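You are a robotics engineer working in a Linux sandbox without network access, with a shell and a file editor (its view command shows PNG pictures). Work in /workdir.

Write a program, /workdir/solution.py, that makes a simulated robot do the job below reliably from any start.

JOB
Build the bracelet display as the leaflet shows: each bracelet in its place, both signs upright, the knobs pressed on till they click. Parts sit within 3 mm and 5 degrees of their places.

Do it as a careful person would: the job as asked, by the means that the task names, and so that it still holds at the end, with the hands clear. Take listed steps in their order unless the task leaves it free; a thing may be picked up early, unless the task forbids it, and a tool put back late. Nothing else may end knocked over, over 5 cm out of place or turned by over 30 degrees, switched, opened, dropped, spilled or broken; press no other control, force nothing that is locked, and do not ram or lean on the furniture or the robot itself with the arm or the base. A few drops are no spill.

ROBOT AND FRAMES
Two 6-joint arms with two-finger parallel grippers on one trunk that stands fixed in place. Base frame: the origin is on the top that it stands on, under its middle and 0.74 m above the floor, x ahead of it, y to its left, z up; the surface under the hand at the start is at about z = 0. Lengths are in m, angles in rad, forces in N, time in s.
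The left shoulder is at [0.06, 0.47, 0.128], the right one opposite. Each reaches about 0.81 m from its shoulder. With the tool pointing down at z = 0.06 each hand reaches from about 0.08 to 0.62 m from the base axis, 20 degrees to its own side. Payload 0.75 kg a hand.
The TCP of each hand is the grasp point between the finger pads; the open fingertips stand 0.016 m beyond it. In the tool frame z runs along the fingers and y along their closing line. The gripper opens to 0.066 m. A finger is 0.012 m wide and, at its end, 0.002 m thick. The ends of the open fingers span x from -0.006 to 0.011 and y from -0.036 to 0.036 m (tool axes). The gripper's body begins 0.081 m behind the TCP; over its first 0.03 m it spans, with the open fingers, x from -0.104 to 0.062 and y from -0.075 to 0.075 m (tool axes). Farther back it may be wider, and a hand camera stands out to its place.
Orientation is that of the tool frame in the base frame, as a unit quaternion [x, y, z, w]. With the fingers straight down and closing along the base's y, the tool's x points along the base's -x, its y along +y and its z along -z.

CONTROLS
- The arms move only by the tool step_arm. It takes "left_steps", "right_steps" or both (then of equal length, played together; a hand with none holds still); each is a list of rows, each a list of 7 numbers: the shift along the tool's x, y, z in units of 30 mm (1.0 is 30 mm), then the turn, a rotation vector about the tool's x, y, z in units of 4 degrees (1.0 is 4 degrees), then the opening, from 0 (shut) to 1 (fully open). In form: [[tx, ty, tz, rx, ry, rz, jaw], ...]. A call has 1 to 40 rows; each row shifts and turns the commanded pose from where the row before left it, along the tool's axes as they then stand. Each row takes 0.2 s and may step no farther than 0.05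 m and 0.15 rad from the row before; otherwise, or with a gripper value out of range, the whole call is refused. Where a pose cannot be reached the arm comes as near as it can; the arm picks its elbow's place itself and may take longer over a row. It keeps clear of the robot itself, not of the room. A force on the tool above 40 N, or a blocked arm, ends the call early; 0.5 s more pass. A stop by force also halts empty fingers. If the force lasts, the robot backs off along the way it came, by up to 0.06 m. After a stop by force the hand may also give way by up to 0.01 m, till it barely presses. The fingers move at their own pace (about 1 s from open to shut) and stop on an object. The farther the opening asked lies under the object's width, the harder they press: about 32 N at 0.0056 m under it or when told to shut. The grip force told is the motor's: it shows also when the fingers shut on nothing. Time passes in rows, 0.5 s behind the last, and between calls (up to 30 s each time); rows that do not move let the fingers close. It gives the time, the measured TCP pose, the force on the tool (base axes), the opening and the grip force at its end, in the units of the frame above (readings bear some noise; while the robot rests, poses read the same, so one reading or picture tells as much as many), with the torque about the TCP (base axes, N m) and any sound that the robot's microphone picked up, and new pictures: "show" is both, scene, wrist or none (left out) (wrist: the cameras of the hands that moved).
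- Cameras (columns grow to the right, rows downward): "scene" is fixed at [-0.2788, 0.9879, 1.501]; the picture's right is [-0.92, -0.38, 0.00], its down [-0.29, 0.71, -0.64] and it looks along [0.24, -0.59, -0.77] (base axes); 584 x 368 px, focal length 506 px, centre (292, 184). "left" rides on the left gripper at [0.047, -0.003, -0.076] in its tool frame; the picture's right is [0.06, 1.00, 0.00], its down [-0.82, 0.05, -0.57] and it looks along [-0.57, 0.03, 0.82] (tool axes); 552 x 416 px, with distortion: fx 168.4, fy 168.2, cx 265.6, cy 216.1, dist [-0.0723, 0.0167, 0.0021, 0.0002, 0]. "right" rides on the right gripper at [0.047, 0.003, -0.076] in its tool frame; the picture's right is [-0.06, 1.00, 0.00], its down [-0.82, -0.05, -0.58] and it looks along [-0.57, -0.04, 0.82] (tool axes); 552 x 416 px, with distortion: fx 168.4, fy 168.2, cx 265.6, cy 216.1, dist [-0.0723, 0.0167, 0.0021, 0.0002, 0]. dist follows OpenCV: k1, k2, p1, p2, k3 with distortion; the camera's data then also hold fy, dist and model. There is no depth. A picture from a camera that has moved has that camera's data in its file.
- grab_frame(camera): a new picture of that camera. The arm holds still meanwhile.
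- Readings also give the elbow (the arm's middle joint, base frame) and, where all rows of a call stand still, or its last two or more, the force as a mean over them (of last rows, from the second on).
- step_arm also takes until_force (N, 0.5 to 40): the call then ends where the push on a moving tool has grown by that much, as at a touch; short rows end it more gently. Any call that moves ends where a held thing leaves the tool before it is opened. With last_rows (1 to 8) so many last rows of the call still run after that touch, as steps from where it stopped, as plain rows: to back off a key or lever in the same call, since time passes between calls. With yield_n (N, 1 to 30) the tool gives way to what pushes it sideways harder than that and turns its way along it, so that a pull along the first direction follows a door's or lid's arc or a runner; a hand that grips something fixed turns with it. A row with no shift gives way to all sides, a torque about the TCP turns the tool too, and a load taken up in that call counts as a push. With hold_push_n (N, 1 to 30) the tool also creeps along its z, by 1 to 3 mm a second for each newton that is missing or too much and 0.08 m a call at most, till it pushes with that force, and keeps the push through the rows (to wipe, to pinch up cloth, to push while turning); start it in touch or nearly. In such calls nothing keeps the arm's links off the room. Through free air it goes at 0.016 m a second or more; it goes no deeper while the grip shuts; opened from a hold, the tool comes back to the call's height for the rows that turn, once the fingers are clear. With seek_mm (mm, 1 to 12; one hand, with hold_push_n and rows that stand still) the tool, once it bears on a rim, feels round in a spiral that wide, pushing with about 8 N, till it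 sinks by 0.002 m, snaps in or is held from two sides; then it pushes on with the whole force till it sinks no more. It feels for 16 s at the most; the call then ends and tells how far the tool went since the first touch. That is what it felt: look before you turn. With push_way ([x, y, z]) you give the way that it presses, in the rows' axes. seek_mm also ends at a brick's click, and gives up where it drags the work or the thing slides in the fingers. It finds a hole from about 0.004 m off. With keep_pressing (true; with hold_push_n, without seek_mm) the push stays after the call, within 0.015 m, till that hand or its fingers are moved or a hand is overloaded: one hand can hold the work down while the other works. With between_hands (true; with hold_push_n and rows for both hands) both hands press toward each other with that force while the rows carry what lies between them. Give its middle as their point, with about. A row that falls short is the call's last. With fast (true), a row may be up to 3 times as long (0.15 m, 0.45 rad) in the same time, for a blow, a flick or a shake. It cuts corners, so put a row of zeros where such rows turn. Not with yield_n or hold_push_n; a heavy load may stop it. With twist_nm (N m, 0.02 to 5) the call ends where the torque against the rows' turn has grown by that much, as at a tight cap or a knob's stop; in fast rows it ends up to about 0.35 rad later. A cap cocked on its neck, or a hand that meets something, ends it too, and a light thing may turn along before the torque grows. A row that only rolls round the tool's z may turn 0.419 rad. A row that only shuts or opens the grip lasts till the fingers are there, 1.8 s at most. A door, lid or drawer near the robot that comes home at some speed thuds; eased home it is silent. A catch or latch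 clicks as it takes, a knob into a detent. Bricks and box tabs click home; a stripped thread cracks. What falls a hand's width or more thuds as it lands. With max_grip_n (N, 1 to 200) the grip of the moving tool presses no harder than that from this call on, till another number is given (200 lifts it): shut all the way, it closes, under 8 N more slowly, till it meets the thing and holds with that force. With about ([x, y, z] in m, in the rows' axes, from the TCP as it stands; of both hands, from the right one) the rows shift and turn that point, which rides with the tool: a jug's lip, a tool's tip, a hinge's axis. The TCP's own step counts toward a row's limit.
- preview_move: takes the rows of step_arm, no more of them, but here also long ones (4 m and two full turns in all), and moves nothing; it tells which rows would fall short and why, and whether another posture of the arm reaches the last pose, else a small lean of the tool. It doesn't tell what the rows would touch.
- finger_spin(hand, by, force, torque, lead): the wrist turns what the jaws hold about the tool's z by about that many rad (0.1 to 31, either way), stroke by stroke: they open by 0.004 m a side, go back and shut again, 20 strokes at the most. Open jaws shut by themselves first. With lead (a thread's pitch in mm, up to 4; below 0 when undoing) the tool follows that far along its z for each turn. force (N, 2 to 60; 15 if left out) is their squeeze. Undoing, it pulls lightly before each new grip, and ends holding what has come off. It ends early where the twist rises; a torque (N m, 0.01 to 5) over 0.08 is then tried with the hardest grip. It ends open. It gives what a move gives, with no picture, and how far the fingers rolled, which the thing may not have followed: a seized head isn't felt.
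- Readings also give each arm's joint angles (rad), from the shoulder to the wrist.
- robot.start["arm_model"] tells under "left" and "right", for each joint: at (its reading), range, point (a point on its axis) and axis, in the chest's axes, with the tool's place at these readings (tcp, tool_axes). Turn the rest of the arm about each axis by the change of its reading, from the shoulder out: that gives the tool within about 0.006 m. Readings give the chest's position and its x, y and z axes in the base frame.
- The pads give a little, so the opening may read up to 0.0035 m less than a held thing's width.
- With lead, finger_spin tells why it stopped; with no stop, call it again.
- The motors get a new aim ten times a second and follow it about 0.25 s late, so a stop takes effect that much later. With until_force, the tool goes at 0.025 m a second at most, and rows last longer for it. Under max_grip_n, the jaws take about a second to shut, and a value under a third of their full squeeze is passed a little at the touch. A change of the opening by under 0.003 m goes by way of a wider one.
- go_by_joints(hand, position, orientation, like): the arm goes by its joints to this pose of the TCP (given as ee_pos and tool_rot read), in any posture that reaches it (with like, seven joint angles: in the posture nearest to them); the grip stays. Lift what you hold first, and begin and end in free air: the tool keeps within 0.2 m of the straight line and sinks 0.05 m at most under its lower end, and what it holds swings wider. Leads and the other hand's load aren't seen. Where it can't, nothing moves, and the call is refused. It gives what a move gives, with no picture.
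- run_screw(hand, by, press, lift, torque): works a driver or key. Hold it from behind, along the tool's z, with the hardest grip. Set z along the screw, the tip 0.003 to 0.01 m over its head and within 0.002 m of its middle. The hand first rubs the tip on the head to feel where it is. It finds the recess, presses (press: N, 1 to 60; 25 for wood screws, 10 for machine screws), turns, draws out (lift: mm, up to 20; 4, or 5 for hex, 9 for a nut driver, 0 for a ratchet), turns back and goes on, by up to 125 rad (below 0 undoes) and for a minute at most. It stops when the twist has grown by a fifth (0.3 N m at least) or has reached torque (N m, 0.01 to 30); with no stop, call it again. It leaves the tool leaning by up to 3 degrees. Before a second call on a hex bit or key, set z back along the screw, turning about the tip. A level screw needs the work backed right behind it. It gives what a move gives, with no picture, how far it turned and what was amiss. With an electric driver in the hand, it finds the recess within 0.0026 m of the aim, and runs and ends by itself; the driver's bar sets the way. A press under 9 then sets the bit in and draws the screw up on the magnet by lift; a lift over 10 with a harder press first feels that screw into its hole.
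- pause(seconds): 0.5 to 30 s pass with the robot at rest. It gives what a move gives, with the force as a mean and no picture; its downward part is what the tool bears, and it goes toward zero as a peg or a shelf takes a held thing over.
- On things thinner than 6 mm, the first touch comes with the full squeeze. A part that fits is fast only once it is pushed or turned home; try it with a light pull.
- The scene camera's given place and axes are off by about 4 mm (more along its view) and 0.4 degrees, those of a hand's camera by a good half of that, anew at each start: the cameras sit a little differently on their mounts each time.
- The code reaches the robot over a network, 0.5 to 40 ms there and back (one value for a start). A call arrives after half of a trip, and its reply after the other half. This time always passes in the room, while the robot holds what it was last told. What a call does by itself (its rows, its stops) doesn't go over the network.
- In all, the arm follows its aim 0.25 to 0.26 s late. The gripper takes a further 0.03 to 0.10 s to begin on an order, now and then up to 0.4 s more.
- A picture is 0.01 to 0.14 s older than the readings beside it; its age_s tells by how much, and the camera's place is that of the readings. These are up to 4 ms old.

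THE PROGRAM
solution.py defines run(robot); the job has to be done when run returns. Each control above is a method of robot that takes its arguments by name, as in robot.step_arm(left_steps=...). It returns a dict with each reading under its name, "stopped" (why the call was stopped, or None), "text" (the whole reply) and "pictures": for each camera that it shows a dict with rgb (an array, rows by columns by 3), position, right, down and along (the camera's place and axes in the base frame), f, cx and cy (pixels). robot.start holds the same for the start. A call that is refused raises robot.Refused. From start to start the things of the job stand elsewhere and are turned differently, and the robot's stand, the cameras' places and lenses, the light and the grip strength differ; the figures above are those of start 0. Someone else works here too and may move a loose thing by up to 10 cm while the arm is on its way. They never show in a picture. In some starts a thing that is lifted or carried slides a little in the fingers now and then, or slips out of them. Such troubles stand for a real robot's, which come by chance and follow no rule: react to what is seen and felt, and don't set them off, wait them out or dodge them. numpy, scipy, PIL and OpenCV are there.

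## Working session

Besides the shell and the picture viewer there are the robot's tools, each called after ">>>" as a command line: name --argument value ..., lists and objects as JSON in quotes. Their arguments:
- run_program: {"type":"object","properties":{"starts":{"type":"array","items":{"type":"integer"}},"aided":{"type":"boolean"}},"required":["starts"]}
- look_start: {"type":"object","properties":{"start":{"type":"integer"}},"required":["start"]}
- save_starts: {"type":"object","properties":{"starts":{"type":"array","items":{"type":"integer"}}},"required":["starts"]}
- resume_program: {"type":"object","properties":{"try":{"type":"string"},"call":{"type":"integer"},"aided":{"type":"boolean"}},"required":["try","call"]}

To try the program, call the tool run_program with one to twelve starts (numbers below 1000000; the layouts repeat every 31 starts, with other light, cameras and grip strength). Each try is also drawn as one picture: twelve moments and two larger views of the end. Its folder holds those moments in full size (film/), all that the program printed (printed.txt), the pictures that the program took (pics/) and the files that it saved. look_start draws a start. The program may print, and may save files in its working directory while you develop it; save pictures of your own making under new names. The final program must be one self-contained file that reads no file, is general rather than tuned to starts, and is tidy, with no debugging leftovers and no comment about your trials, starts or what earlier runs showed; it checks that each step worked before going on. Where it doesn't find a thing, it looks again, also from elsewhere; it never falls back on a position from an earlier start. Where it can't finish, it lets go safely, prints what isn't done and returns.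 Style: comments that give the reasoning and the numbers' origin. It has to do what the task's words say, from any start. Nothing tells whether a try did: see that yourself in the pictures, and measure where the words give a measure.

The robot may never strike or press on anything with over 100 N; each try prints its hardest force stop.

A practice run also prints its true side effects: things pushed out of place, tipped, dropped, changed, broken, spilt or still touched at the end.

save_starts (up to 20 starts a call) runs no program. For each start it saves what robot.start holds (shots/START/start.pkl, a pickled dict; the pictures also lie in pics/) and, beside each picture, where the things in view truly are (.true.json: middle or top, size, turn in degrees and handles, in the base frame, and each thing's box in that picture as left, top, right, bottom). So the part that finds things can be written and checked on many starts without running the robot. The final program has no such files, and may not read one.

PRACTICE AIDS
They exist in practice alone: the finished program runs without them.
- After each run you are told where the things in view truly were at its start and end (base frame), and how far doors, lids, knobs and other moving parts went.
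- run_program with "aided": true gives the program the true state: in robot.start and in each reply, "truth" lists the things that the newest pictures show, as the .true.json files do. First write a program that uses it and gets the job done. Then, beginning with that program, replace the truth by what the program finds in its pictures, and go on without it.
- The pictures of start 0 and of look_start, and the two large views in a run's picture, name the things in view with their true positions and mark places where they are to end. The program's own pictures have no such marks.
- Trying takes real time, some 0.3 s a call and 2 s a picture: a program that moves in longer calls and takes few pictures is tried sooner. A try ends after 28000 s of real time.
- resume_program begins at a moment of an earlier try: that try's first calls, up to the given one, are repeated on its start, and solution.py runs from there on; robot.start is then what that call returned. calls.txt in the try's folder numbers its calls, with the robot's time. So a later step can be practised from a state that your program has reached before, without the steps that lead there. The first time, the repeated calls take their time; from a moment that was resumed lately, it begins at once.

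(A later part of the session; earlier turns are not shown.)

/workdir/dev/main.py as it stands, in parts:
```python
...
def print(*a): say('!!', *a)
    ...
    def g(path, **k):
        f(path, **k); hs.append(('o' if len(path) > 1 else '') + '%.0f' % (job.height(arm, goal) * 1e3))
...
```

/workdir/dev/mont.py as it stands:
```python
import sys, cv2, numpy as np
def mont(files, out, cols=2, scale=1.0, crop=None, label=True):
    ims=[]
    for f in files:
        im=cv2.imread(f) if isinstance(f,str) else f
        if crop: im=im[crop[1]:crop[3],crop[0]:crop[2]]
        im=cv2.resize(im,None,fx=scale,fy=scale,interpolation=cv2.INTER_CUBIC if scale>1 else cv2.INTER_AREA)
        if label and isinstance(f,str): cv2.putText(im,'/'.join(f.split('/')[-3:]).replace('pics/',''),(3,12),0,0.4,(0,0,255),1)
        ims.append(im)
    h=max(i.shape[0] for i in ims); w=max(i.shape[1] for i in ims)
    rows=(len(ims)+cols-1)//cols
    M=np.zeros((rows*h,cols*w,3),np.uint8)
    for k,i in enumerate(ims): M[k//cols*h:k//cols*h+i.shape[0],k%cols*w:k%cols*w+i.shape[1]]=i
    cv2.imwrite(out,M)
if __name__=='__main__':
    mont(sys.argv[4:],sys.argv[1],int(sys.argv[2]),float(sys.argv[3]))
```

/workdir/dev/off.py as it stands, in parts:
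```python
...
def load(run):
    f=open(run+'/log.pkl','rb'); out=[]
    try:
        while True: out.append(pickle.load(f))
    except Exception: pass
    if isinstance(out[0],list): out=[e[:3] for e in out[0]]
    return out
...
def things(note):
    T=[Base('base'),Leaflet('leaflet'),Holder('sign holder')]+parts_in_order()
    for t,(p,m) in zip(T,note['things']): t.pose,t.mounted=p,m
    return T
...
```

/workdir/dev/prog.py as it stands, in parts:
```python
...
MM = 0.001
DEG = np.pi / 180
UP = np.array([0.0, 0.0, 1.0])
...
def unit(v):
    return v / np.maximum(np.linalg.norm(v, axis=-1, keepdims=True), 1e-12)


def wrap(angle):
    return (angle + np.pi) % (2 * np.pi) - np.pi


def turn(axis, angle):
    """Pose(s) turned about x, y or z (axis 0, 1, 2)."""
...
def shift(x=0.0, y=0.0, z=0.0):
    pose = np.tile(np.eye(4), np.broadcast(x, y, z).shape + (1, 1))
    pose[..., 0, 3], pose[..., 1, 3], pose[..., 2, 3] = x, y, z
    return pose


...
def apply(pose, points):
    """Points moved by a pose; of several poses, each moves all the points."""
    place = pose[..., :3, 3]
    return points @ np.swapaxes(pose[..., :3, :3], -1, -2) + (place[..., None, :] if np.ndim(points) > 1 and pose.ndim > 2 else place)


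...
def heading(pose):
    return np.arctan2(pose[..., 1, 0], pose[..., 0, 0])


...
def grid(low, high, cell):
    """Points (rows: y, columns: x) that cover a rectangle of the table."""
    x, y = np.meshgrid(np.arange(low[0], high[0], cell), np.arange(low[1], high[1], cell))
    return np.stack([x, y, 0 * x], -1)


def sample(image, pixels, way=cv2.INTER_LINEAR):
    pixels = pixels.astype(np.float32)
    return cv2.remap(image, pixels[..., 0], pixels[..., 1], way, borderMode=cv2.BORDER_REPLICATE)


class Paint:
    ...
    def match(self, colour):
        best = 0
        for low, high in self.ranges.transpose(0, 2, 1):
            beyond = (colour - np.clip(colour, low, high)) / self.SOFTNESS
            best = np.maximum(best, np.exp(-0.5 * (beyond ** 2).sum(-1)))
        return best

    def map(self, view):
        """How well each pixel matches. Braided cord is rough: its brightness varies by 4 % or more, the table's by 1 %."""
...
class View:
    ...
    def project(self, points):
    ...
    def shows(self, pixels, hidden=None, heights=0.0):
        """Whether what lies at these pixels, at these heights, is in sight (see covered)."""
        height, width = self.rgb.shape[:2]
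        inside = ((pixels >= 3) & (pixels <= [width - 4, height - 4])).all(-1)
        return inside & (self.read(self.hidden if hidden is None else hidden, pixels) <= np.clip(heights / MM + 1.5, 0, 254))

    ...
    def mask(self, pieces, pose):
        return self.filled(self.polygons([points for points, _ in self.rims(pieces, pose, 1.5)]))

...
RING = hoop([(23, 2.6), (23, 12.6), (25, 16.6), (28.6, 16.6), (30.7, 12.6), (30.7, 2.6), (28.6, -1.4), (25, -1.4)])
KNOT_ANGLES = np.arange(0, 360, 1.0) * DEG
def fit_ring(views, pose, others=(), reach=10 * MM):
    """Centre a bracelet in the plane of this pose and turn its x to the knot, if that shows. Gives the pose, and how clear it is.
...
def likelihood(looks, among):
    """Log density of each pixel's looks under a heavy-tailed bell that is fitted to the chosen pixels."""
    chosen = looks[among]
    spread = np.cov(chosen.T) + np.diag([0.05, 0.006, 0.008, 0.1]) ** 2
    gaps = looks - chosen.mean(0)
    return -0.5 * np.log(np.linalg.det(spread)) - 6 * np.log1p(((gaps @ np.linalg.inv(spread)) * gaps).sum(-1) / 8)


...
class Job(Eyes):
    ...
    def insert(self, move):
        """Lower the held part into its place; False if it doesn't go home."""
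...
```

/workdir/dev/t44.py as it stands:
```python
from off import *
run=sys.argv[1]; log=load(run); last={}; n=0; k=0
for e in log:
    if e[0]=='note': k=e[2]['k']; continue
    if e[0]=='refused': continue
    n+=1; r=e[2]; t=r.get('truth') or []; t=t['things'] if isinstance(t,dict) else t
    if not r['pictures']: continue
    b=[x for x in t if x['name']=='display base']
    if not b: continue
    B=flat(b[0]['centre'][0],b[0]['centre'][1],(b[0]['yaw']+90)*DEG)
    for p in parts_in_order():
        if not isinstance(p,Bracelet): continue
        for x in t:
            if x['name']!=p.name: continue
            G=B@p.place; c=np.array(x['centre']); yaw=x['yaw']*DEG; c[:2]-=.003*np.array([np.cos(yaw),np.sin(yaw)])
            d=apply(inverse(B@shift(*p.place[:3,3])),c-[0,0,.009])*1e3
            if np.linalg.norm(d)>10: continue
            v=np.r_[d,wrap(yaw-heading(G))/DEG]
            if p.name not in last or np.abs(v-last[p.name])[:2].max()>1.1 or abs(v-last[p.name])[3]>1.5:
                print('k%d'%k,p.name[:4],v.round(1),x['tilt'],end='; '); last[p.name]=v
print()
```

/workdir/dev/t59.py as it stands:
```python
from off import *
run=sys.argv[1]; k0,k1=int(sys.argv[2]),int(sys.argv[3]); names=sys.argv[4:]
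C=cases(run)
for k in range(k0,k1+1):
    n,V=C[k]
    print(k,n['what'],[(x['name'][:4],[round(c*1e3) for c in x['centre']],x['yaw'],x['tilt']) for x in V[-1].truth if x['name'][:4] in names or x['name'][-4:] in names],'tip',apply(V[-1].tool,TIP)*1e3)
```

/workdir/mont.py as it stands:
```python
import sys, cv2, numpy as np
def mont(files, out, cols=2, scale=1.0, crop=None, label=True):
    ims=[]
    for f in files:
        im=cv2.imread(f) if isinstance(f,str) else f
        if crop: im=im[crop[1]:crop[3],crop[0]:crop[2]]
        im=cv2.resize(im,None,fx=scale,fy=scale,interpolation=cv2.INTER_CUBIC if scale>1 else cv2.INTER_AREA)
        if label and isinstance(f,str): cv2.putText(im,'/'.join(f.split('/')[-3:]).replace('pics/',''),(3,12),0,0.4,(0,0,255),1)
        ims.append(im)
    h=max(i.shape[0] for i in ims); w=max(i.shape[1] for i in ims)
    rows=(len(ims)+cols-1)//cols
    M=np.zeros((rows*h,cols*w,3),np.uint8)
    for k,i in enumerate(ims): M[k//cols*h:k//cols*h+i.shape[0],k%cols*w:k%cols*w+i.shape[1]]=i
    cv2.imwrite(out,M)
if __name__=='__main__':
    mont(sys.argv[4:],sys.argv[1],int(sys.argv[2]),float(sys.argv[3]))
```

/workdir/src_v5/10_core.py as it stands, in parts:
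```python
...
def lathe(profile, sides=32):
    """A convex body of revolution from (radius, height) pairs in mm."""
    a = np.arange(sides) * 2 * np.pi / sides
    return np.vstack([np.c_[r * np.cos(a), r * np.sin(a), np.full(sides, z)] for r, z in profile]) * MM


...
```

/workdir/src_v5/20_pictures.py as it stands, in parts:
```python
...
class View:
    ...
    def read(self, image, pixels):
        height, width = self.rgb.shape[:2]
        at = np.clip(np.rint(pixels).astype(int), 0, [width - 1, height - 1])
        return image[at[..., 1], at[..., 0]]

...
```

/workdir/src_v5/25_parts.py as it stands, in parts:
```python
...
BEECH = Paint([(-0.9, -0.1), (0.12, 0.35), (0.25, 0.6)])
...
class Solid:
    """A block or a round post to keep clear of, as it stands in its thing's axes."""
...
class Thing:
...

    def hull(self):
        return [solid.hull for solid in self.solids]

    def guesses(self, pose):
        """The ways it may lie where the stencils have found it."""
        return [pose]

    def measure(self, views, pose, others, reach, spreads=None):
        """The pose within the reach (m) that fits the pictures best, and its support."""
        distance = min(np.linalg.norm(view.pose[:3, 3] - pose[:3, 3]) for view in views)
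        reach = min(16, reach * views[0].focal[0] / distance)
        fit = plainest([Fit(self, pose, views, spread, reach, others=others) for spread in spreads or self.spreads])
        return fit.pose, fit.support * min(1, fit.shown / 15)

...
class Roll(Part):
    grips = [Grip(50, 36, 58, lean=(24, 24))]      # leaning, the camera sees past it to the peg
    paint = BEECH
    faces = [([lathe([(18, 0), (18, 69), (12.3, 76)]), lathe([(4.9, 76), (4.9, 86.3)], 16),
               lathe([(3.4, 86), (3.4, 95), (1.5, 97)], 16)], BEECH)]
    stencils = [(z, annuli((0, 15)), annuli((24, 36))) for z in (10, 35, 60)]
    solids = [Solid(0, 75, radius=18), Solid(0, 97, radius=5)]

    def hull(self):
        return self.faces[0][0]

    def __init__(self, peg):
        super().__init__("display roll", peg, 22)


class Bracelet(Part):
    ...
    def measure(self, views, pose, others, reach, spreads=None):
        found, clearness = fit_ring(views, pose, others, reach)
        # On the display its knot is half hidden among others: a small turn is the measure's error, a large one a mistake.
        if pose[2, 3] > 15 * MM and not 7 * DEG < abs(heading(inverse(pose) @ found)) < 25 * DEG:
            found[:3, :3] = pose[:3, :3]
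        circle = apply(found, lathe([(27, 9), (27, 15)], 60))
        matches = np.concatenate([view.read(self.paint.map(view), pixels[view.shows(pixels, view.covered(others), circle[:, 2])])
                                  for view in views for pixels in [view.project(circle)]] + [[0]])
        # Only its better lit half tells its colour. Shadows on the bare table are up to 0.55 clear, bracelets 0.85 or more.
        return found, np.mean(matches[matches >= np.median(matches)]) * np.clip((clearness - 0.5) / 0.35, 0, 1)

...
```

```bash
cd /workdir; cat > dev/t66.py <<'E'
# evaluate ring fits: python3 dev/t66.py kind module[:arg] ...
from off import *
import importlib, multiprocessing as mp
def one(f):
    rows=[]; rng=np.random.default_rng(1)
    for e in pickle.load(open(f,'rb')):
        if e['kind']!=kind or e['what']!=what: continue
        T=things(e); th=[t for t in T if t.name==e['name']][0]; others=[t for t in T if t.pose is not None and t is not th]
        first=th.pose
        if kind=='seated':
            first=T[0].pose@th.place
            if jolt: a=rng.uniform(0,6.3); first=shift(jolt*MM*np.cos(a),jolt*MM*np.sin(a))@e['true']; first[:3,:3]=(T[0].pose@th.place)[:3,:3]
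        res=[]
        for m,arg in mods:
            p,c=m.fit(e,th,first,others,arg)
            d=(p-e['true'])[:2,3]*1e3; yaw=wrap(heading(p)-heading(e['true']))/DEG
            if kind=='table':
                if 'after' in e:
                    lev=lambda t:unit(t[:2,0]-t[:2,1]*(t[:2,0]@t[:2,1])) if abs(t[2,0])<.9 else None
                    x1,x2=lev(e['tool']),lev(e['tool2'])
                    d=np.array([e['after'][:2]@x2+(e['old']-p)[:2,3]@x1*1e3,d@x1])
                else: d=np.full(2,np.nan)
            res.append([*d,yaw,c])
        rows.append((e['run'],e['k'],e['name'][:4],res))
    return rows
if __name__=='__main__':
    kind=sys.argv[1]; what='look'; jolt=0
    if kind=='last': kind,what='table','last'
    if kind=='jolt': kind,jolt='seated',4
    specs=sys.argv[2:]; mods=[(importlib.import_module(s.split(':')[0]),eval('dict(%s)'%s.split(':')[1]) if ':' in s else {}) for s in specs]
    with mp.Pool(2) as P: rows=sum(P.map(one,sorted(glob.glob('tmp/rc_*.pkl')),1),[])
    pickle.dump(rows,open('tmp/rows.pkl','wb')); R=np.array([r[3] for r in rows]); names=np.array([r[2] for r in rows])
    for i,s in enumerate(specs):
        r=R[:,i]; ok=np.isfinite(r[:,0]); e=np.hypot(r[:,0],r[:,1]) if kind=='seated' else np.abs(r[:,0]); y=np.abs(r[:,2])
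        print('%-34s n%d rms %.2f p90 %.2f max %.1f'%(s,ok.sum(),np.sqrt(np.mean(e[ok]**2)),np.percentile(e[ok],90),e[ok].max()),('bias %.2f sd %.2f'%(r[ok,0].mean(),r[ok,0].std()))*(kind=='table'),
              '|',' '.join('%.2f'%np.sqrt(np.mean(e[ok&(names==n)]**2)) for n in('purp','teal','pink','yell','whit','grey')),'| yaw p50 %.1f p90 %.1f >4:%d'%(np.nanmedian(y),np.nanpercentile(y,90),(y>4).sum()),'clear min %.2f p5 %.2f'%(r[:,3].min(),np.percentile(r[:,3],5)))
    o=np.argsort(-np.nan_to_num(e))[:6]; print('  worst',*['%s#%d %s %.1f;'%(*rows[j][:3],e[j]) for j in o])
    o=np.argsort(-np.nan_to_num(y))[:6]; print('  worst yaw',*['%s#%d %s %.0f;'%(*rows[j][:3],r[j,2]) for j in o])
E
cat > dev/r0.py <<'E'
from prog import *
def fit(e,th,first,others,arg):
    V=e['views']
    if 'v' in arg: V=[V[min(arg['v'],len(V)-1)]]
    return fit_ring(V,first,others,6*MM if e['kind']=='seated' else 12*MM)
E
time python3 dev/t66.py seated r0; python3 dev/t66.py jolt r0; python3 dev/t66.py table r0 r0:v=0 r0:v=1
```

```text
r0                                 n189 rms 2.01 p90 1.74 max 9.3  | 0.77 0.83 1.76 0.88 3.78 1.18 | yaw p50 1.0 p90 3.6 >4:17 clear min 0.81 p5 0.85
  worst 028s39#118 whit 9.3; 028s39#106 whit 7.6; 028s39#104 whit 7.0; 028s39#111 whit 6.8; 028s39#113 whit 6.7; 028s66#50 pink 6.7;
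  worst yaw 023s27#96 whit -116; 023s6#95 whit -87; 023s10#65 yell -38; 028s66#50 pink 32; 028s39#84 whit -24; 028s39#88 whit -24;
r0                                 n189 rms 1.96 p90 1.98 max 7.6  | 0.78 0.88 1.70 0.86 3.64 1.27 | yaw p50 0.8 p90 3.0 >4:11 clear min 0.70 p5 0.84
  worst 028s44#66 whit 7.6; 028s66#75 whit 7.6; 028s39#90 whit 7.5; 028s46#73 whit 7.5; 028s44#68 whit 7.2; 028s39#104 whit 6.9;
  worst yaw 023s27#96 whit -114; 023s6#95 whit -87; 023s10#65 yell -37; 028s39#84 whit -25; 028s39#88 whit -24; 028s39#97 whit -19;
r0                                 n85 rms 1.56 p90 2.49 max 4.7 bias -0.62 sd 1.43 | 1.56 2.02 1.22 1.66 1.69 0.41 | yaw p50 0.6 p90 1.6 >4:1 clear min 0.52 p5 0.90
r0:v=0                             n85 rms 1.35 p90 2.25 max 4.7 bias -0.36 sd 1.30 | 1.55 1.60 1.24 1.48 1.26 0.34 | yaw p50 0.6 p90 1.4 >4:0 clear min 0.91 p5 0.93
r0:v=1                             n85 rms 2.08 p90 3.20 max 6.8 bias -1.06 sd 1.79 | 1.76 2.83 1.38 1.96 2.73 0.87 | yaw p50 1.0 p90 2.9 >4:6 clear min 0.12 p5 0.90
  worst 028s39#76 whit 6.8; 028s39#28 teal 6.8; 028s39#58 yell 5.4; 028s42#74 whit 5.2; 023s27#35 teal 5.1; 023s27#17 purp 4.9;
  worst yaw 028s40#66 grey 56; 028s42#74 whit 8; 028s66#67 whit -7; 023s12#32 teal 6; 023s12#68 yell -5; 023s12#22 purp 4;
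real	0m22.836s
user	0m41.179s
sys	0m1.217s
```

```bash
cd /workdir; cat > dev/r1.py <<'E'
from prog import *
DBG=[]
def fit(e,th,first,others,arg):
    V=e['views']
    if 'v' in arg: V=[V[min(arg['v'],len(V)-1)]]
    return fit_ring2(V,first,th.paint,others,(6*MM if e['kind']=='seated' else 12*MM),arg)
def fit_ring2(views, pose, paint, others=(), reach=10 * MM, A={}):
    cell = 0.6 * MM
    half = int((0.046 + reach) / cell)
    plane = grid([-half, -half], [half + 1, half + 1], 1) * cell + 9 * MM * UP
    radius = np.hypot(plane[..., 0], plane[..., 1])
    def blur(image, size):
        return cv2.GaussianBlur(image, (0, 0), size * MM / cell)
    hidden = [view.covered(others) for view in views]
    below=[o for o in others if isinstance(o,Bracelet) and np.linalg.norm((o.pose-pose)[:2,3])<.02]
    base=[o for o in others if isinstance(o,Base)][0]
    DBG.clear()
    for reach in (reach, reach / 2, 2 * MM):
        steps = int(reach / cell)
        places, knots, clearness = 0, 0, []
        for view, covered in zip(views, hidden):
            pixels = view.project(apply(pose, plane))
            shown = view.shows(pixels, covered, pose[2, 3] + 9 * MM)
            colour = view.colour(sample(view.rgb, pixels))
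            texture = np.log(blur(np.abs(blur(colour[..., 0], 0.5) - blur(colour[..., 0], 1.5)), 1.3) + 0.008)
            looks = np.dstack([blur(colour, A.get('cb',0.8)), texture])
            ring = sample(view.mask(RING, pose).astype(np.float32), pixels)
            near = blur(ring, 1.5)
            inside, outside = shown & (near > 0.7), shown & (near < 0.1) & (radius < 0.048)
            groups=[outside]
            if below or pose[2,3]>.015:
                foreign=[shown&(o.paint.match(looks[...,:3])>A.get('th',.5)) for o in below]
                anyf=np.any(foreign+[shown&False],0)
                inside=inside&~anyf
                wood=sample(view.mask(base.faces[0][0],base.pose),pixels)>0
                groups=foreign+([outside&~anyf&wood,outside&~anyf&~wood] if A.get('split',1) else [outside&~anyf])
            if A.get('own') and not paint.rough: inside=inside&(paint.match(looks[...,:3])>A['own'])
            groups=[g for g in groups if g.sum()>100]
            if min(inside.sum(), outside.sum()) < 300 or not groups:
                continue
            odds = blur(likelihood(looks, inside) - np.max([likelihood(looks, g) for g in groups],0), 0.5)
            evidence = np.float32(np.tanh(odds / 2) * shown)
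            DBG.append((sample(view.rgb,pixels),evidence,ring))
            places = places + cv2.matchTemplate(evidence, ring[steps:-steps, steps:-steps], cv2.TM_CCORR)
            beyond = evidence * (near < 0.3)
            if A.get('kz',1) and pose[2,3]>.015: beyond=np.float32((evidence+1)*shown*(near<.3))
            knots = knots + cv2.filter2D(beyond, -1, np.float32(radius < 5.5 * MM)[half - 10:half + 11, half - 10:half + 11])
            clearness.append((evidence[inside].mean() - evidence[outside].mean()) / 2)
        if not clearness:
            return pose, 0.0
        places = cv2.resize(places, None, fx=3, fy=3, interpolation=cv2.INTER_CUBIC)
        row, column = (np.array(np.unravel_index(places.argmax(), places.shape)) - 1) / 3 - steps
        pose = pose @ shift(column * cell, row * cell)
    circle = [half + column, half + row] + 33 * MM / cell * np.c_[np.cos(KNOT_ANGLES), np.sin(KNOT_ANGLES)]
    knots = sample(knots, circle[None])[0] * (cell / MM) ** 2 / len(clearness)
    angle = KNOT_ANGLES[knots.argmax()]
    lead = knots.max() - knots[np.abs(wrap(KNOT_ANGLES - angle)) > 20 * DEG].max()      # mm² more than anywhere else
    weights = np.maximum(knots - knots.max() + 15, 0) * (np.abs(wrap(KNOT_ANGLES - angle)) < 12 * DEG)
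    angle += weights @ wrap(KNOT_ANGLES - angle) / weights.sum()
    return pose @ turn(2, angle * (lead > 12)), np.mean(clearness)
E
python3 dev/t66.py seated r1:split=0,kz=0 r1:kz=0 r1:own=.3 r1:cb=.4 r1:th=.2 r1
```

```text
r1:split=0,kz=0                    n189 rms 0.83 p90 1.22 max 2.2  | 0.77 0.83 0.82 0.83 0.77 0.96 | yaw p50 0.8 p90 2.7 >4:5 clear min 0.83 p5 0.86
r1:kz=0                            n189 rms 0.85 p90 1.25 max 1.9  | 0.79 0.85 0.82 0.87 0.80 0.99 | yaw p50 1.0 p90 2.8 >4:3 clear min 0.84 p5 0.87
r1:own=.3                          n189 rms 0.83 p90 1.22 max 1.9  | 0.75 0.81 0.78 0.82 0.80 0.99 | yaw p50 1.0 p90 3.9 >4:18 clear min 0.84 p5 0.87
r1:cb=.4                           n189 rms 0.82 p90 1.23 max 2.0  | 0.80 0.82 0.83 0.84 0.73 0.92 | yaw p50 0.9 p90 3.9 >4:18 clear min 0.83 p5 0.87
r1:th=.2                           n189 rms 0.84 p90 1.22 max 2.0  | 0.79 0.85 0.75 0.87 0.80 0.94 | yaw p50 1.0 p90 4.0 >4:19 clear min 0.84 p5 0.87
r1                                 n189 rms 0.85 p90 1.25 max 1.9  | 0.79 0.85 0.82 0.87 0.80 0.99 | yaw p50 1.0 p90 4.0 >4:19 clear min 0.84 p5 0.87
  worst 023s12#77 yell 1.9; 023s1#121 grey 1.9; 023s1#119 grey 1.8; 028s38#36 teal 1.6; 028s98#92 whit 1.6; 028s98#94 whit 1.6;
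  worst yaw 023s27#96 whit -116; 023s6#95 whit -85; 023s10#65 yell -39; 023s6#67 pink 5; 028s64#50 teal 5; 028s98#39 teal 5;
```

```bash
cd /workdir; cat > dev/t67.py <<'E'
# show evidence maps: python3 dev/t67.py module:args run:k,k ...
from off import *
import importlib
s=sys.argv[1]; m=importlib.import_module(s.split(':')[0]); arg=eval('dict(%s)'%s.split(':')[1]) if ':' in s else {}; ims=[]
for spec in sys.argv[2:]:
    run,ks=spec.split(':')
    for e in pickle.load(open('tmp/rc_%s.pkl'%run,'rb')):
        if str(e['k']) not in ks.split(','): continue
        T=things(e); th=[t for t in T if t.name==e['name']][0]; others=[t for t in T if t.pose is not None and t is not th]
        p,c=m.fit(e,th,T[0].pose@th.place if e['kind']=='seated' else th.pose,others,arg)
        for rgb,ev,ring in m.DBG[-2:]:
            a=rgb[...,::-1].copy(); b=cv2.cvtColor(np.uint8(127+127*ev),cv2.COLOR_GRAY2BGR); b[cv2.Canny(np.uint8(ring*255),50,100)>0]=(0,0,255)
            ims+=[cv2.resize(x,(240,240)) for x in (a,b)]
mont(ims,'tmp/a.png',4,1)
E
python3 dev/t67.py r1:split=0,kz=0 023s27:96 023s6:95 023s10:65 023s1:121
```

```text
(no output)
```

View /workdir/tmp/a.png

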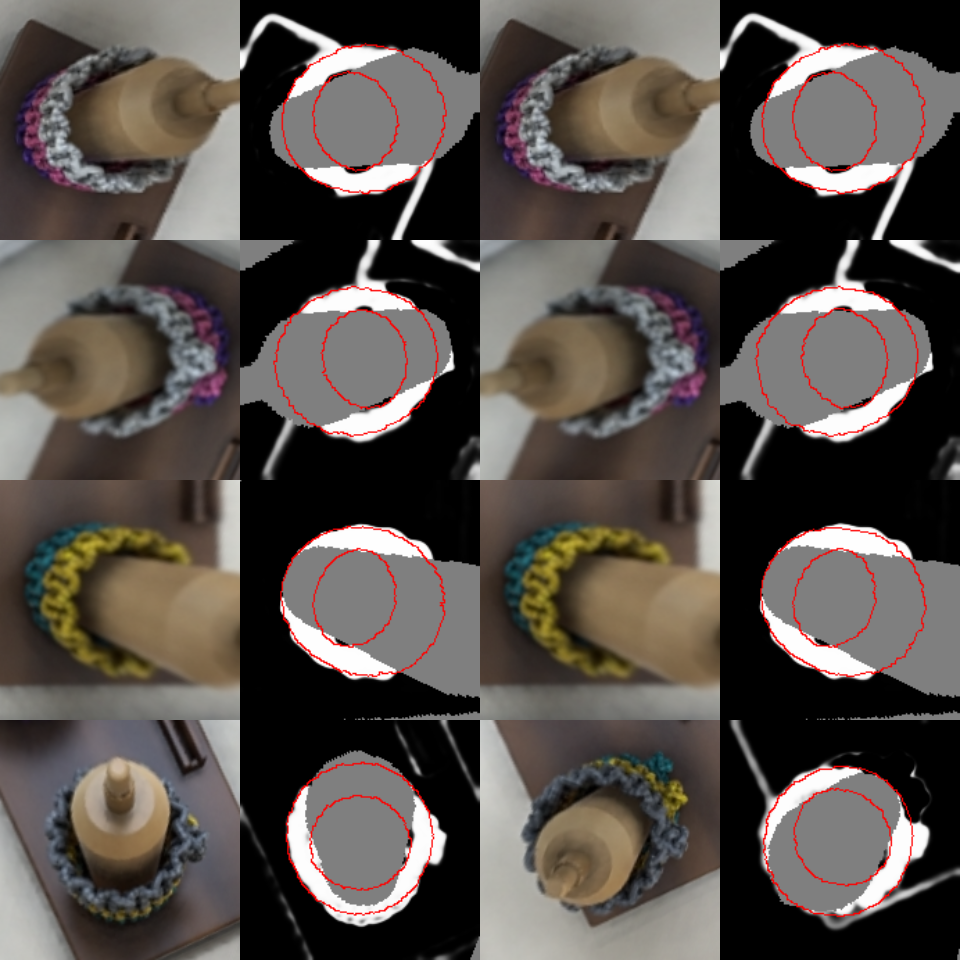

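```bash
cd /workdir; python3 - <<'E'
s=open('dev/r1.py').read()
s=s.replace("""    return fit_ring2(V,first""","""    Roll.hull=(lambda self:SL) if arg.get('sl',1) else (lambda self:self.faces[0][0])
    for v in V: v.covers={}
    return fit_ring2(V,first""")
s=s.replace("DBG=[]","DBG=[]\nSL=[lathe([(18,z-9),(18,z)]) for z in (9,27,45)][:0]+[lathe([(18,a),(18,b)]) for a,b in((0,9),(9,27),(27,45))]+[lathe([(18,45),(18,69),(12.3,76)])]+Roll.faces[0][0][1:]")
s=s.replace("""            if A.get('own')""","""            if A.get('rs'):
                r=texture>np.log(A['rs']); groups=groups[:-1]+[groups[-1]&r,groups[-1]&~r]
            if A.get('own')""").replace("A.get('split',1)","A.get('split',0)").replace("A.get('kz',1)","A.get('kz',0)")
open('dev/r1.py','w').write(s)
E
python3 dev/t66.py seated r1:sl=0 r1:cb=.4 r1:rs=.03 r1:cb=.4,th=.2 r1:cb=.4,th=.2,own=.3 r1:cb=.4,th=.2,rs=.03 r1;  python3 dev/t66.py jolt r1:cb=.4,th=.2 r1
```

```text
r1:sl=0                            n189 rms 0.83 p90 1.22 max 2.2  | 0.77 0.83 0.82 0.83 0.77 0.96 | yaw p50 0.8 p90 2.7 >4:5 clear min 0.83 p5 0.86
r1:cb=.4                           n189 rms 0.77 p90 1.11 max 2.1  | 0.71 0.76 0.65 0.77 0.71 1.00 | yaw p50 0.9 p90 2.5 >4:2 clear min 0.84 p5 0.86
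r1:rs=.03                          n189 rms 0.84 p90 1.20 max 2.0  | 0.83 0.91 0.68 0.75 0.90 0.92 | yaw p50 1.2 p90 2.6 >4:3 clear min 0.81 p5 0.85
r1:cb=.4,th=.2                     n189 rms 0.77 p90 1.14 max 2.1  | 0.71 0.76 0.68 0.76 0.72 0.95 | yaw p50 0.9 p90 2.3 >4:2 clear min 0.84 p5 0.86
r1:cb=.4,th=.2,own=.3              n189 rms 0.75 p90 1.14 max 2.1  | 0.71 0.70 0.66 0.73 0.72 0.95 | yaw p50 0.8 p90 2.3 >4:2 clear min 0.84 p5 0.86
r1:cb=.4,th=.2,rs=.03              n189 rms 0.81 p90 1.22 max 2.0  | 0.85 0.87 0.68 0.75 0.81 0.86 | yaw p50 1.2 p90 2.5 >4:0 clear min 0.81 p5 0.85
r1                                 n189 rms 0.80 p90 1.19 max 2.3  | 0.71 0.75 0.65 0.77 0.78 1.06 | yaw p50 1.0 p90 2.7 >4:3 clear min 0.84 p5 0.86
  worst 023s1#121 grey 2.3; 023s1#119 grey 2.0; 028s42#105 grey 1.7; 028s40#63 whit 1.7; 028s38#36 teal 1.6; 028s98#94 whit 1.6;
  worst yaw 023s27#96 whit -115; 023s10#65 yell -37; 023s1#121 grey -4; 023s12#77 yell 4; 023s6#67 pink 4; 028s66#91 grey -4;
r1:cb=.4,th=.2                     n189 rms 0.77 p90 1.16 max 2.1  | 0.71 0.77 0.68 0.74 0.77 0.93 | yaw p50 1.0 p90 2.4 >4:2 clear min 0.84 p5 0.86
r1                                 n189 rms 0.82 p90 1.23 max 2.2  | 0.75 0.79 0.70 0.77 0.85 0.97 | yaw p50 0.9 p90 2.6 >4:2 clear min 0.84 p5 0.86
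  worst 023s1#119 grey 2.2; 023s1#111 grey 1.7; 028s38#36 teal 1.7; 023s6#28 purp 1.6; 028s98#92 whit 1.6; 023s12#49 teal 1.5;
  worst yaw 023s27#96 whit -114; 023s10#65 yell -38; 023s12#77 yell 4; 023s27#26 purp -4; 023s6#67 pink 4; 028s66#91 grey -4;
```

```bash
cd /workdir; python3 dev/t67.py r1:cb=.4,th=.2,own=.3 028s38:36 028s98:94 023s12:49 028s42:105; python3 dev/t66.py table r1:v=0 r1:v=0,cb=.4 r1:v=0,cb=.4,own=.3 r1:v=1,cb=.4,own=.3 r1:cb=.4,own=.3; python3 dev/t44.py runs/028_start98 2>&1 | cut -c1-150 | head -20
```

```text
r1:v=0                             n85 rms 1.35 p90 2.25 max 4.7 bias -0.36 sd 1.30 | 1.55 1.60 1.24 1.48 1.26 0.34 | yaw p50 0.6 p90 1.4 >4:0 clear min 0.91 p5 0.93
r1:v=0,cb=.4                       n85 rms 1.36 p90 2.31 max 4.9 bias -0.35 sd 1.32 | 1.58 1.61 1.21 1.49 1.25 0.39 | yaw p50 0.6 p90 1.4 >4:1 clear min 0.91 p5 0.93
r1:v=0,cb=.4,own=.3                n85 rms 1.32 p90 2.11 max 4.7 bias -0.29 sd 1.28 | 1.55 1.58 1.15 1.38 1.25 0.39 | yaw p50 0.6 p90 1.4 >4:0 clear min 0.91 p5 0.93
r1:v=1,cb=.4,own=.3                n85 rms 2.01 p90 2.94 max 7.0 bias -0.87 sd 1.81 | 1.80 2.63 1.29 1.84 2.76 0.83 | yaw p50 1.2 p90 2.9 >4:7 clear min 0.11 p5 0.89
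r1:cb=.4,own=.3                    n85 rms 1.48 p90 2.19 max 4.7 bias -0.51 sd 1.39 | 1.59 1.80 1.13 1.52 1.71 0.37 | yaw p50 0.6 p90 1.6 >4:1 clear min 0.52 p5 0.89
  worst 023s27#17 purp 4.7; 023s27#35 teal 4.5; 028s39#76 whit 4.2; 028s39#58 yell 3.5; 023s27#53 pink 3.0; 028s42#74 whit 2.8;
  worst yaw 028s38#76 grey -4; 023s10#34 teal -2; 028s40#64 grey -2; 023s12#22 purp 2; 028s42#97 grey -2; 028s40#67 grey -2;
k26 purp [ 0.6 -1.2  0.   1. ] 0; k35 teal [-1.1 -1.   0.   0. ] 0; k40 teal [-0.1 -2.9  0.   0. ] 0; k42 teal [-0.1 -1.   0.  -1. ] 0; k51 pink [1.8 
```

View /workdir/tmp/a.png

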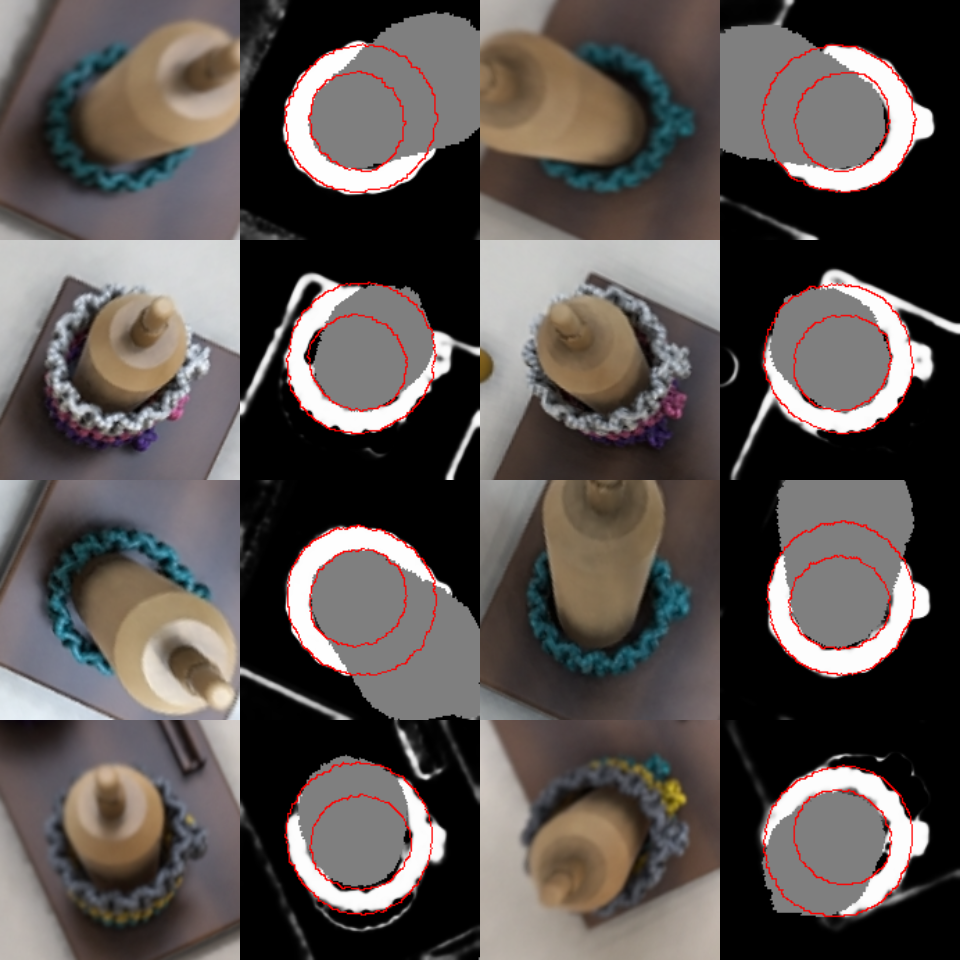

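```bash
cd /workdir; python3 - <<'E'
s=open('dev/r1.py').read()
s=s.replace("(lambda self:SL) if","(lambda self:SL2 if arg.get('top') else SL) if")
s=s.replace("def fit(e","SL2=[lathe([(18,a),(18,b)]) for a,b in((0,18),(18,36),(36,54))]+[lathe([(18,54),(18,69),(12.3,76)])]+Roll.faces[0][0][1:]\ndef fit(e",1)
s=s.replace("pose[2, 3] + 9 * MM)","pose[2, 3] + (18 if A.get('top') else 9) * MM)")
s=s.replace("                anyf=","""                if A.get('top'):
                    rolls=[o for o in others if isinstance(o,Roll) and np.linalg.norm((o.pose-pose)[:2,3])<.02]
                    foreign+=[(sample(view.mask(o.faces[0][0],o.pose),pixels)>0)&(near<.3)&(radius<.03)&(BEECH.match(looks[...,:3])>A.get('bt',0)) for o in rolls]
                anyf=""")
s=s.replace("            places = places + cv2","            if A.get('hp'): ring_=ring; ring=ring-A['hp']*blur(ring,3)\n            places = places + cv2")
open('dev/r1.py','w').write(s)
E
python3 dev/t66.py seated r1:cb=.4,th=.2,own=.3 r1:cb=.4,th=.2,own=.3,hp=1 r1:cb=.4,th=.2,own=.3,top=1,hp=1 r1:cb=.4,th=.2,own=.3,top=1,bt=.1 r1:cb=.4,th=.2,own=.3,top=1;python3 dev/t44.py runs/028_start98 2>&1 | cut -c1-900
```

```text
r1:cb=.4,th=.2,own=.3              n189 rms 0.75 p90 1.14 max 2.1  | 0.71 0.70 0.66 0.73 0.72 0.95 | yaw p50 0.8 p90 2.3 >4:2 clear min 0.84 p5 0.86
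r1:cb=.4,th=.2,own=.3,hp=1         n189 rms 0.80 p90 1.18 max 1.8  | 0.78 0.85 0.74 0.82 0.71 0.88 | yaw p50 0.8 p90 2.2 >4:2 clear min 0.84 p5 0.86
r1:cb=.4,th=.2,own=.3,top=1,hp=1   n189 rms 0.71 p90 1.07 max 1.9  | 0.75 0.72 0.66 0.75 0.64 0.75 | yaw p50 0.8 p90 2.1 >4:1 clear min 0.83 p5 0.86
r1:cb=.4,th=.2,own=.3,top=1,bt=.1  n189 rms 0.72 p90 1.10 max 2.0  | 0.73 0.61 0.68 0.71 0.67 0.90 | yaw p50 0.8 p90 2.2 >4:1 clear min 0.84 p5 0.86
r1:cb=.4,th=.2,own=.3,top=1        n189 rms 0.71 p90 1.07 max 1.8  | 0.70 0.61 0.66 0.70 0.66 0.91 | yaw p50 0.9 p90 2.2 >4:1 clear min 0.84 p5 0.86
  worst 023s1#119 grey 1.8; 023s6#28 purp 1.5; 023s1#111 grey 1.4; 028s98#64 yell 1.2; 028s40#87 grey 1.2; 028s98#92 whit 1.2;
  worst yaw 023s27#96 whit -114; 023s6#67 pink 4; 023s12#77 yell 3; 023s1#111 grey -3; 023s1#113 grey -3; 023s1#119 grey -3;
k26 purp [ 0.6 -1.2  0.   1. ] 0; k35 teal [-1.1 -1.   0.   0. ] 0; k40 teal [-0.1 -2.9  0.   0. ] 0; k42 teal [-0.1 -1.   0.  -1. ] 0; k51 pink [1.8 0.5 0.  0. ] 0; k59 yell [-2.7 -2.9  9.  -2. ] 1; k60 yell [-1.8  0.2  0.  -2. ] 0; k67 yell [ 1.2 -0.7  0.  -1. ] 0; k82 whit [-0.5  1.1  9.  -1. ] 0; k90 whit [ 1.5  0.2  0.  -1. ] 0; k106 grey [-0.  -1.3  0.   1. ] 0; k111 teal [ 1.9 -1.9  0.  -1. ] 0; k113 grey [0.9 0.7 0.  0. ] 0; 
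```

```bash
cd /workdir; sed -n "/CHECKPOINT 7 /,/CHECKPOINT 8 /p" runs/028_start98/out.txt | cut -c1-110; python3 dev/t59.py runs/028_start98 105 114 teal yellow grey display 2>&1 | cut -c1-250; python3 dev/t44.py runs/028_start38 runs/028_start39 runs/028_start46 2>&1 | cut -c1-700
```

```text
CHECKPOINT 7 call 568 t 685.0 cpu 67
grey c568 r g0 y165 l0 $0.4 
 look#100 1.00 [0.6 0.6 0.0][0.0 0.0 -0.5] T[-4.1 0.2 0.1]y0
 last#101 1.00 [0.6 -0.1 0.0][0.0 0.0 -0.5]
 held#102  w60.8 [0.0 0.0 0.0][0.0 0.0 0.0]
 held#103 0.95  [0.0 0.0 0.0][0.0 0.0 0.0]
 held#104 0.86  [0.0 0.0 0.0][0.0 0.0 0.0] T[0.7 -0.3 0.5]y1
 base#105 0.97 [0.0 -0.1 0.1]
 held#106 0.88  [0.0 0.0 0.0][0.0 0.0 0.0] T[-0.1 -0.2 1.7]y1
 release [0.3 -0.3 3.6]
 base#107 0.97/0.98 [-0.1 0.3 0.5]
 look#108 1.00 [0.3 -1.8 0.0][0.0 0.0 0.0] T[-0.3 0.4 0.0]y1
grey c614 r g0 y225 l0 $0.9 
 base#109 0.96/0.98 [-0.2 0.0 0.1]
 look#110 1.00 [0.4 -0.5 0.0][0.0 0.0 0.0] T[-0.8 0.9 -0.3]y1
 base#111 0.95 [0.1 0.7 -0.0]
 held#112  w60.5 [0.0 0.0 0.0][0.0 0.0 0.0] T[0.3 0.9 -0.4]y1
 held#113 0.98  [0.0 0.0 0.0][0.0 0.0 0.0] T[0.3 0.9 -0.8]y1
 release [0.1 0.4 3.6]
 base#114 0.97/0.98 [0.4 -0.5 0.1]
 look#115 1.00 [0.4 0.6 -0.0][0.0 0.0 0.0] T[0.5 -0.5 0.2]y-0
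CHECKPOINT 8 call 644 t 766.8 cpu 74
105 base [('teal', [309, -142, 31], 152.0, 0), ('grey', [311, -143, 149], -156.0, 0)] tip [ 311.52 -143.28  142.19]
106 held [('teal', [309, -142, 31], 152.0, 0), ('grey', [307, -145, 80], -156.0, 0)] tip [ 308.17 -145.09   73.13]
107 base [('teal', [309, -142, 31], 152.0, 0), ('grey', [308, -145, 67], -156.0, 0)] tip [ 301.45 -101.71  145.88]
108 look [('teal', [309, -142, 31], 152.0, 0), ('grey', [308, -145, 67], -156.0, 0)] tip [ 301.45 -101.71  145.88]
109 base [('teal', [309, -142, 31], 152.0, 0), ('grey', [308, -145, 67], -156.0, 0)] tip [ 300.3  -105.86  146.66]
110 look [('teal', [309, -142, 31], 152.0, 0), ('grey', [308, -145, 67], -156.0, 0)] tip [ 300.3  -105.86  146.66]
111 base [('teal', [309, -142, 31], 152.0, 0), ('grey', [308, -145, 67], -156.0, 0)] tip [ 300.8  -166.81  125.04]
112 held [('teal', [310, -143, 31], 152.0, 0), ('grey', [309, -145, 67], -156.0, 0)] tip [ 310.39 -145.49   62.9 ]
113 held [('teal', [310, -143, 31], 152.0, 0), ('grey', [309, -145, 75], -156.0, 0)] tip [ 310.43 -145.5    71.29]
114 base [('teal', [310, -143, 31], 152.0, 0), ('grey', [309, -143, 67], -157.0, 0)] tip [ 304.29 -102.57  146.39]
k23 purp [0.4 0.3 0.  0. ] 0; k34 teal [-1.7  2.   0.   1. ] 0; k43 pink [1.3 0.3 0.  0. ] 0; k57 yell [ 1.4  0.9  0.  -1. ] 0; k62 teal [-2.3  0.8  0.   2. ] 0; k62 yell [-0.2 -0.6  0.  -1. ] 0; k63 yell [ 1.1  1.9  8.  -1. ] 0; k64 yell [-0.5  0.4  0.   0. ] 0; k72 whit [-0.5  0.7  9.   0. ] 0; k84 grey [-0.2 -0.3  0.   0. ] 0; 
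```

```bash
cd /workdir; cat > dev/tmp1.py <<'E'
from ed import *
E
cat dev/ed.py; python3 - <<'E'
import sys; sys.path.insert(0,'dev')
from ed import *
s=open('src/22_ringfit.py').read()
a=s.index('def fit_ring'); b=s.index('            evidence = np.float32(np.tanh')
new='''def fit_ring(views, pose, paint, others, reach):
    """Centre a bracelet in the plane of this pose and turn its x to the knot, if that shows. Gives the pose, and how clear it is.

    A braid has no clean outline, and the white and grey ones differ from the table mostly by their texture. So the look
    of ring and background is learnt on the spot, and the silhouette is moved to where the pixels look most like ring.
    On the display, its roll and each bracelet under it are backgrounds of their own.
    """
    cell = 0.6 * MM
    half = int((0.046 + reach) / cell)
    plane = grid([-half, -half], [half + 1, half + 1], 1) * cell + 9 * MM * UP
    radius = np.hypot(plane[..., 0], plane[..., 1])
    stack = [other for other in others if np.linalg.norm((other.pose - pose)[:2, 3]) < 20 * MM]

    def blur(image, size):
        return cv2.GaussianBlur(image, (0, 0), size * MM / cell)

    hidden = [view.covered(others) for view in views]
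    for reach in (reach, reach / 2, 2 * MM):
        steps = int(reach / cell)
        places, knots, clearness = 0, 0, []
        for view, covered in zip(views, hidden):
            pixels = view.project(apply(pose, plane))
            shown = view.shows(pixels, covered, pose[2, 3] + 18 * MM)
            colour = blur(view.colour(sample(view.rgb, pixels)), 0.4)
            texture = np.log(blur(np.abs(blur(colour[..., 0], 0.3) - blur(colour[..., 0], 1.45)), 1.3) + 0.008)
            looks = np.dstack([colour, texture])
            ring = sample(view.mask(RING, pose).astype(np.float32), pixels)
            near = blur(ring, 1.5)
            inside, outside = shown & (near > 0.7), shown & (near < 0.1) & (radius < 0.048)
            foreign = [shown & (other.paint.match(colour) > 0.2) if isinstance(other, Bracelet) else
                       (sample(view.mask(other.hull(), other.pose), pixels) > 0) & (near < 0.3) & (radius < 0.03) for other in stack]
            rest = ~np.any(foreign + [~shown], 0)
            inside &= rest & (paint.rough | (paint.match(colour) > 0.3))
            backgrounds = [likelihood(looks, among) for among in foreign + [outside & rest] if among.sum() > 100]
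            if min(inside.sum(), (outside & rest).sum()) < 300:
                continue
            odds = blur(likelihood(looks, inside) - np.max(backgrounds, 0), 0.5)
'''
open('src/22_ringfit.py','w').write(s[:a]+new+s[b:])
s=open('src/25_parts.py').read()
s=s.replace("fit_ring(views, pose, others, reach)","fit_ring(views, pose, self.paint, others, reach)")
s=s.replace('''    def hull(self):
        return self.faces[0][0]

    def __init__(self, peg):
        super().__init__("display roll", peg, 22)
''','''    # In slices as high as a bracelet, since only those above a bracelet can hide it.
    HULL = [lathe([(18, z), (18, z + 18)]) for z in (0, 18, 36)] + [lathe([(18, 54), (18, 69), (12.3, 76)])] + faces[0][0][1:]

    def __init__(self, peg):
        super().__init__("display roll", peg, 22)

    def hull(self):
        return self.HULL
''').replace("Solid(0, 97, radius=5)]\n\n    # In","Solid(0, 97, radius=5)]\n    # In")
open('src/25_parts.py','w').write(s)
E
python3 build.py; cat > dev/r0.py <<'E'
from prog import *
def fit(e,th,first,others,arg):
    V=e['views']
    if 'v' in arg: V=[V[min(arg['v'],len(V)-1)]]
    return fit_ring(V,first,th.paint,others,6*MM if e['kind']=='seated' else 12*MM)
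E
python3 dev/t66.py seated r0; python3 dev/t66.py jolt r0;  python3 dev/t66.py table r0:v=0
cat > dev/t68.py <<'E'
from off import *
import multiprocessing as mp
def one(f):
    out=[]
    for e in pickle.load(open(f,'rb')):
        if 'lview' not in e: continue
        T=things(e); th=[t for t in T if t.name==e['name']][0]; others=[t for t in T if t.pose is not None and t is not th]
        p,s0=th.measure(e['views'][:1],th.pose,others,12*MM); q,s=th.measure([e['lview']],p,others,8*MM); d=(q-p)[:3,3]*1e3
        ray=unit(p[:3,3]-e['lview'].pose[:3,3]); out.append((np.linalg.norm(d),np.linalg.norm(np.cross(d,ray)),s0,s,e['run'],e['k'],e['name'][:4]))
    return out
with mp.Pool(2) as P: R=sum(P.map(one,sorted(glob.glob('tmp/rc_*.pkl')),1),[])
for key in(lambda r:-r[0],lambda r:r[3],lambda r:r[2]): print(*['%.1f/%.1f s%.2f/%.2f %s#%d %s\n'%r for r in sorted(R,key=key)[:9]])
E
python3 dev/t68.py
```

```text
def sub(path, a, b):
    path='/workdir/src/'+path if not path.startswith('/') else path
    s=open(path).read(); assert s.count(a)==1,(path,s.count(a),a); open(path,'w').write(s.replace(a,b))
def cut(path, a, b, new):
    """replace from the start of a up to the start of b (None: the end)"""
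    path='/workdir/src/'+path if not path.startswith('/') else path
    s=open(path).read(); i=s.index(a); j=len(s) if b is None else s.index(b,i); open(path,'w').write(s[:i]+new+s[j:])
r0                                 n189 rms 0.71 p90 1.07 max 1.8  | 0.70 0.61 0.66 0.70 0.66 0.91 | yaw p50 0.8 p90 2.2 >4:1 clear min 0.84 p5 0.86
  worst 023s1#119 grey 1.8; 023s6#28 purp 1.5; 023s1#111 grey 1.4; 028s98#64 yell 1.2; 028s40#87 grey 1.2; 028s98#92 whit 1.2;
  worst yaw 023s27#96 whit -114; 023s6#67 pink 4; 023s12#77 yell 3; 023s1#111 grey -3; 023s1#113 grey -3; 023s1#119 grey -3;
r0                                 n189 rms 0.73 p90 1.10 max 2.1  | 0.76 0.63 0.66 0.75 0.66 0.92 | yaw p50 0.8 p90 2.1 >4:1 clear min 0.84 p5 0.86
  worst 023s1#119 grey 2.1; 023s1#111 grey 1.5; 023s6#28 purp 1.4; 028s40#87 grey 1.3; 028s38#66 yell 1.3; 028s98#64 yell 1.3;
  worst yaw 023s27#96 whit -114; 023s6#67 pink 4; 023s12#77 yell 4; 023s1#119 grey -3; 023s1#111 grey -3; 023s1#113 grey -3;
r0:v=0                             n85 rms 1.32 p90 2.11 max 4.7 bias -0.30 sd 1.28 | 1.54 1.58 1.15 1.38 1.25 0.39 | yaw p50 0.6 p90 1.4 >4:0 clear min 0.91 p5 0.93
  worst 023s27#17 purp 4.7; 023s27#35 teal 4.2; 028s39#58 yell 2.8; 023s27#53 pink 2.7; 028s39#76 whit 2.6; 023s6#68 yell 2.5;
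  worst yaw 023s10#34 teal -3; 028s38#76 grey -2; 028s40#64 grey -2; 028s38#78 grey -2; 028s42#97 grey -2; 028s38#67 whit -2;
6.8/4.4 s1.00/1.00 028s39#28 teal
 6.4/4.2 s1.00/1.00 028s39#26 teal
 6.1/3.3 s1.00/1.00 028s38#26 teal
 5.8/4.1 s1.00/1.00 028s39#74 whit
 5.2/3.4 s1.00/0.94 028s39#76 whit
 3.8/3.0 s1.00/0.99 028s42#74 whit
 3.0/2.1 s1.00/0.57 023s27#85 whit
 2.8/2.5 s1.00/1.00 028s46#74 grey
 2.8/1.9 s1.00/1.00 028s39#17 purp

0.0/0.0 s1.00/0.00 028s46#40 pink
 1.3/1.3 s1.00/0.20 028s45#96 whit
 0.2/0.2 s1.00/0.21 028s45#90 whit
 0.7/0.7 s1.00/0.23 028s45#94 whit
 0.4/0.4 s1.00/0.23 028s45#84 whit
 0.3/0.3 s1.00/0.23 028s45#92 whit
 1.2/1.2 s1.00/0.23 028s45#98 whit
 0.8/0.8 s1.00/0.24 028s45#86 whit
 1.0/1.0 s1.00/0.26 028s45#88 whit

2.2/1.6 s0.99/0.97 028s66#67 whit
 1.6/1.4 s0.99/0.92 023s12#83 whit
 1.4/1.0 s1.00/0.91 023s6#86 whit
 1.6/1.6 s1.00/0.67 023s12#78 whit
 1.1/0.9 s1.00/1.00 028s40#44 yell
 2.8/2.0 s1.00/1.00 023s1#18 purp
 0.4/0.3 s1.00/1.00 023s1#36 teal
 0.3/0.2 s1.00/1.00 023s1#62 pink
 0.4/0.4 s1.00/1.00 023s1#72 yell
```

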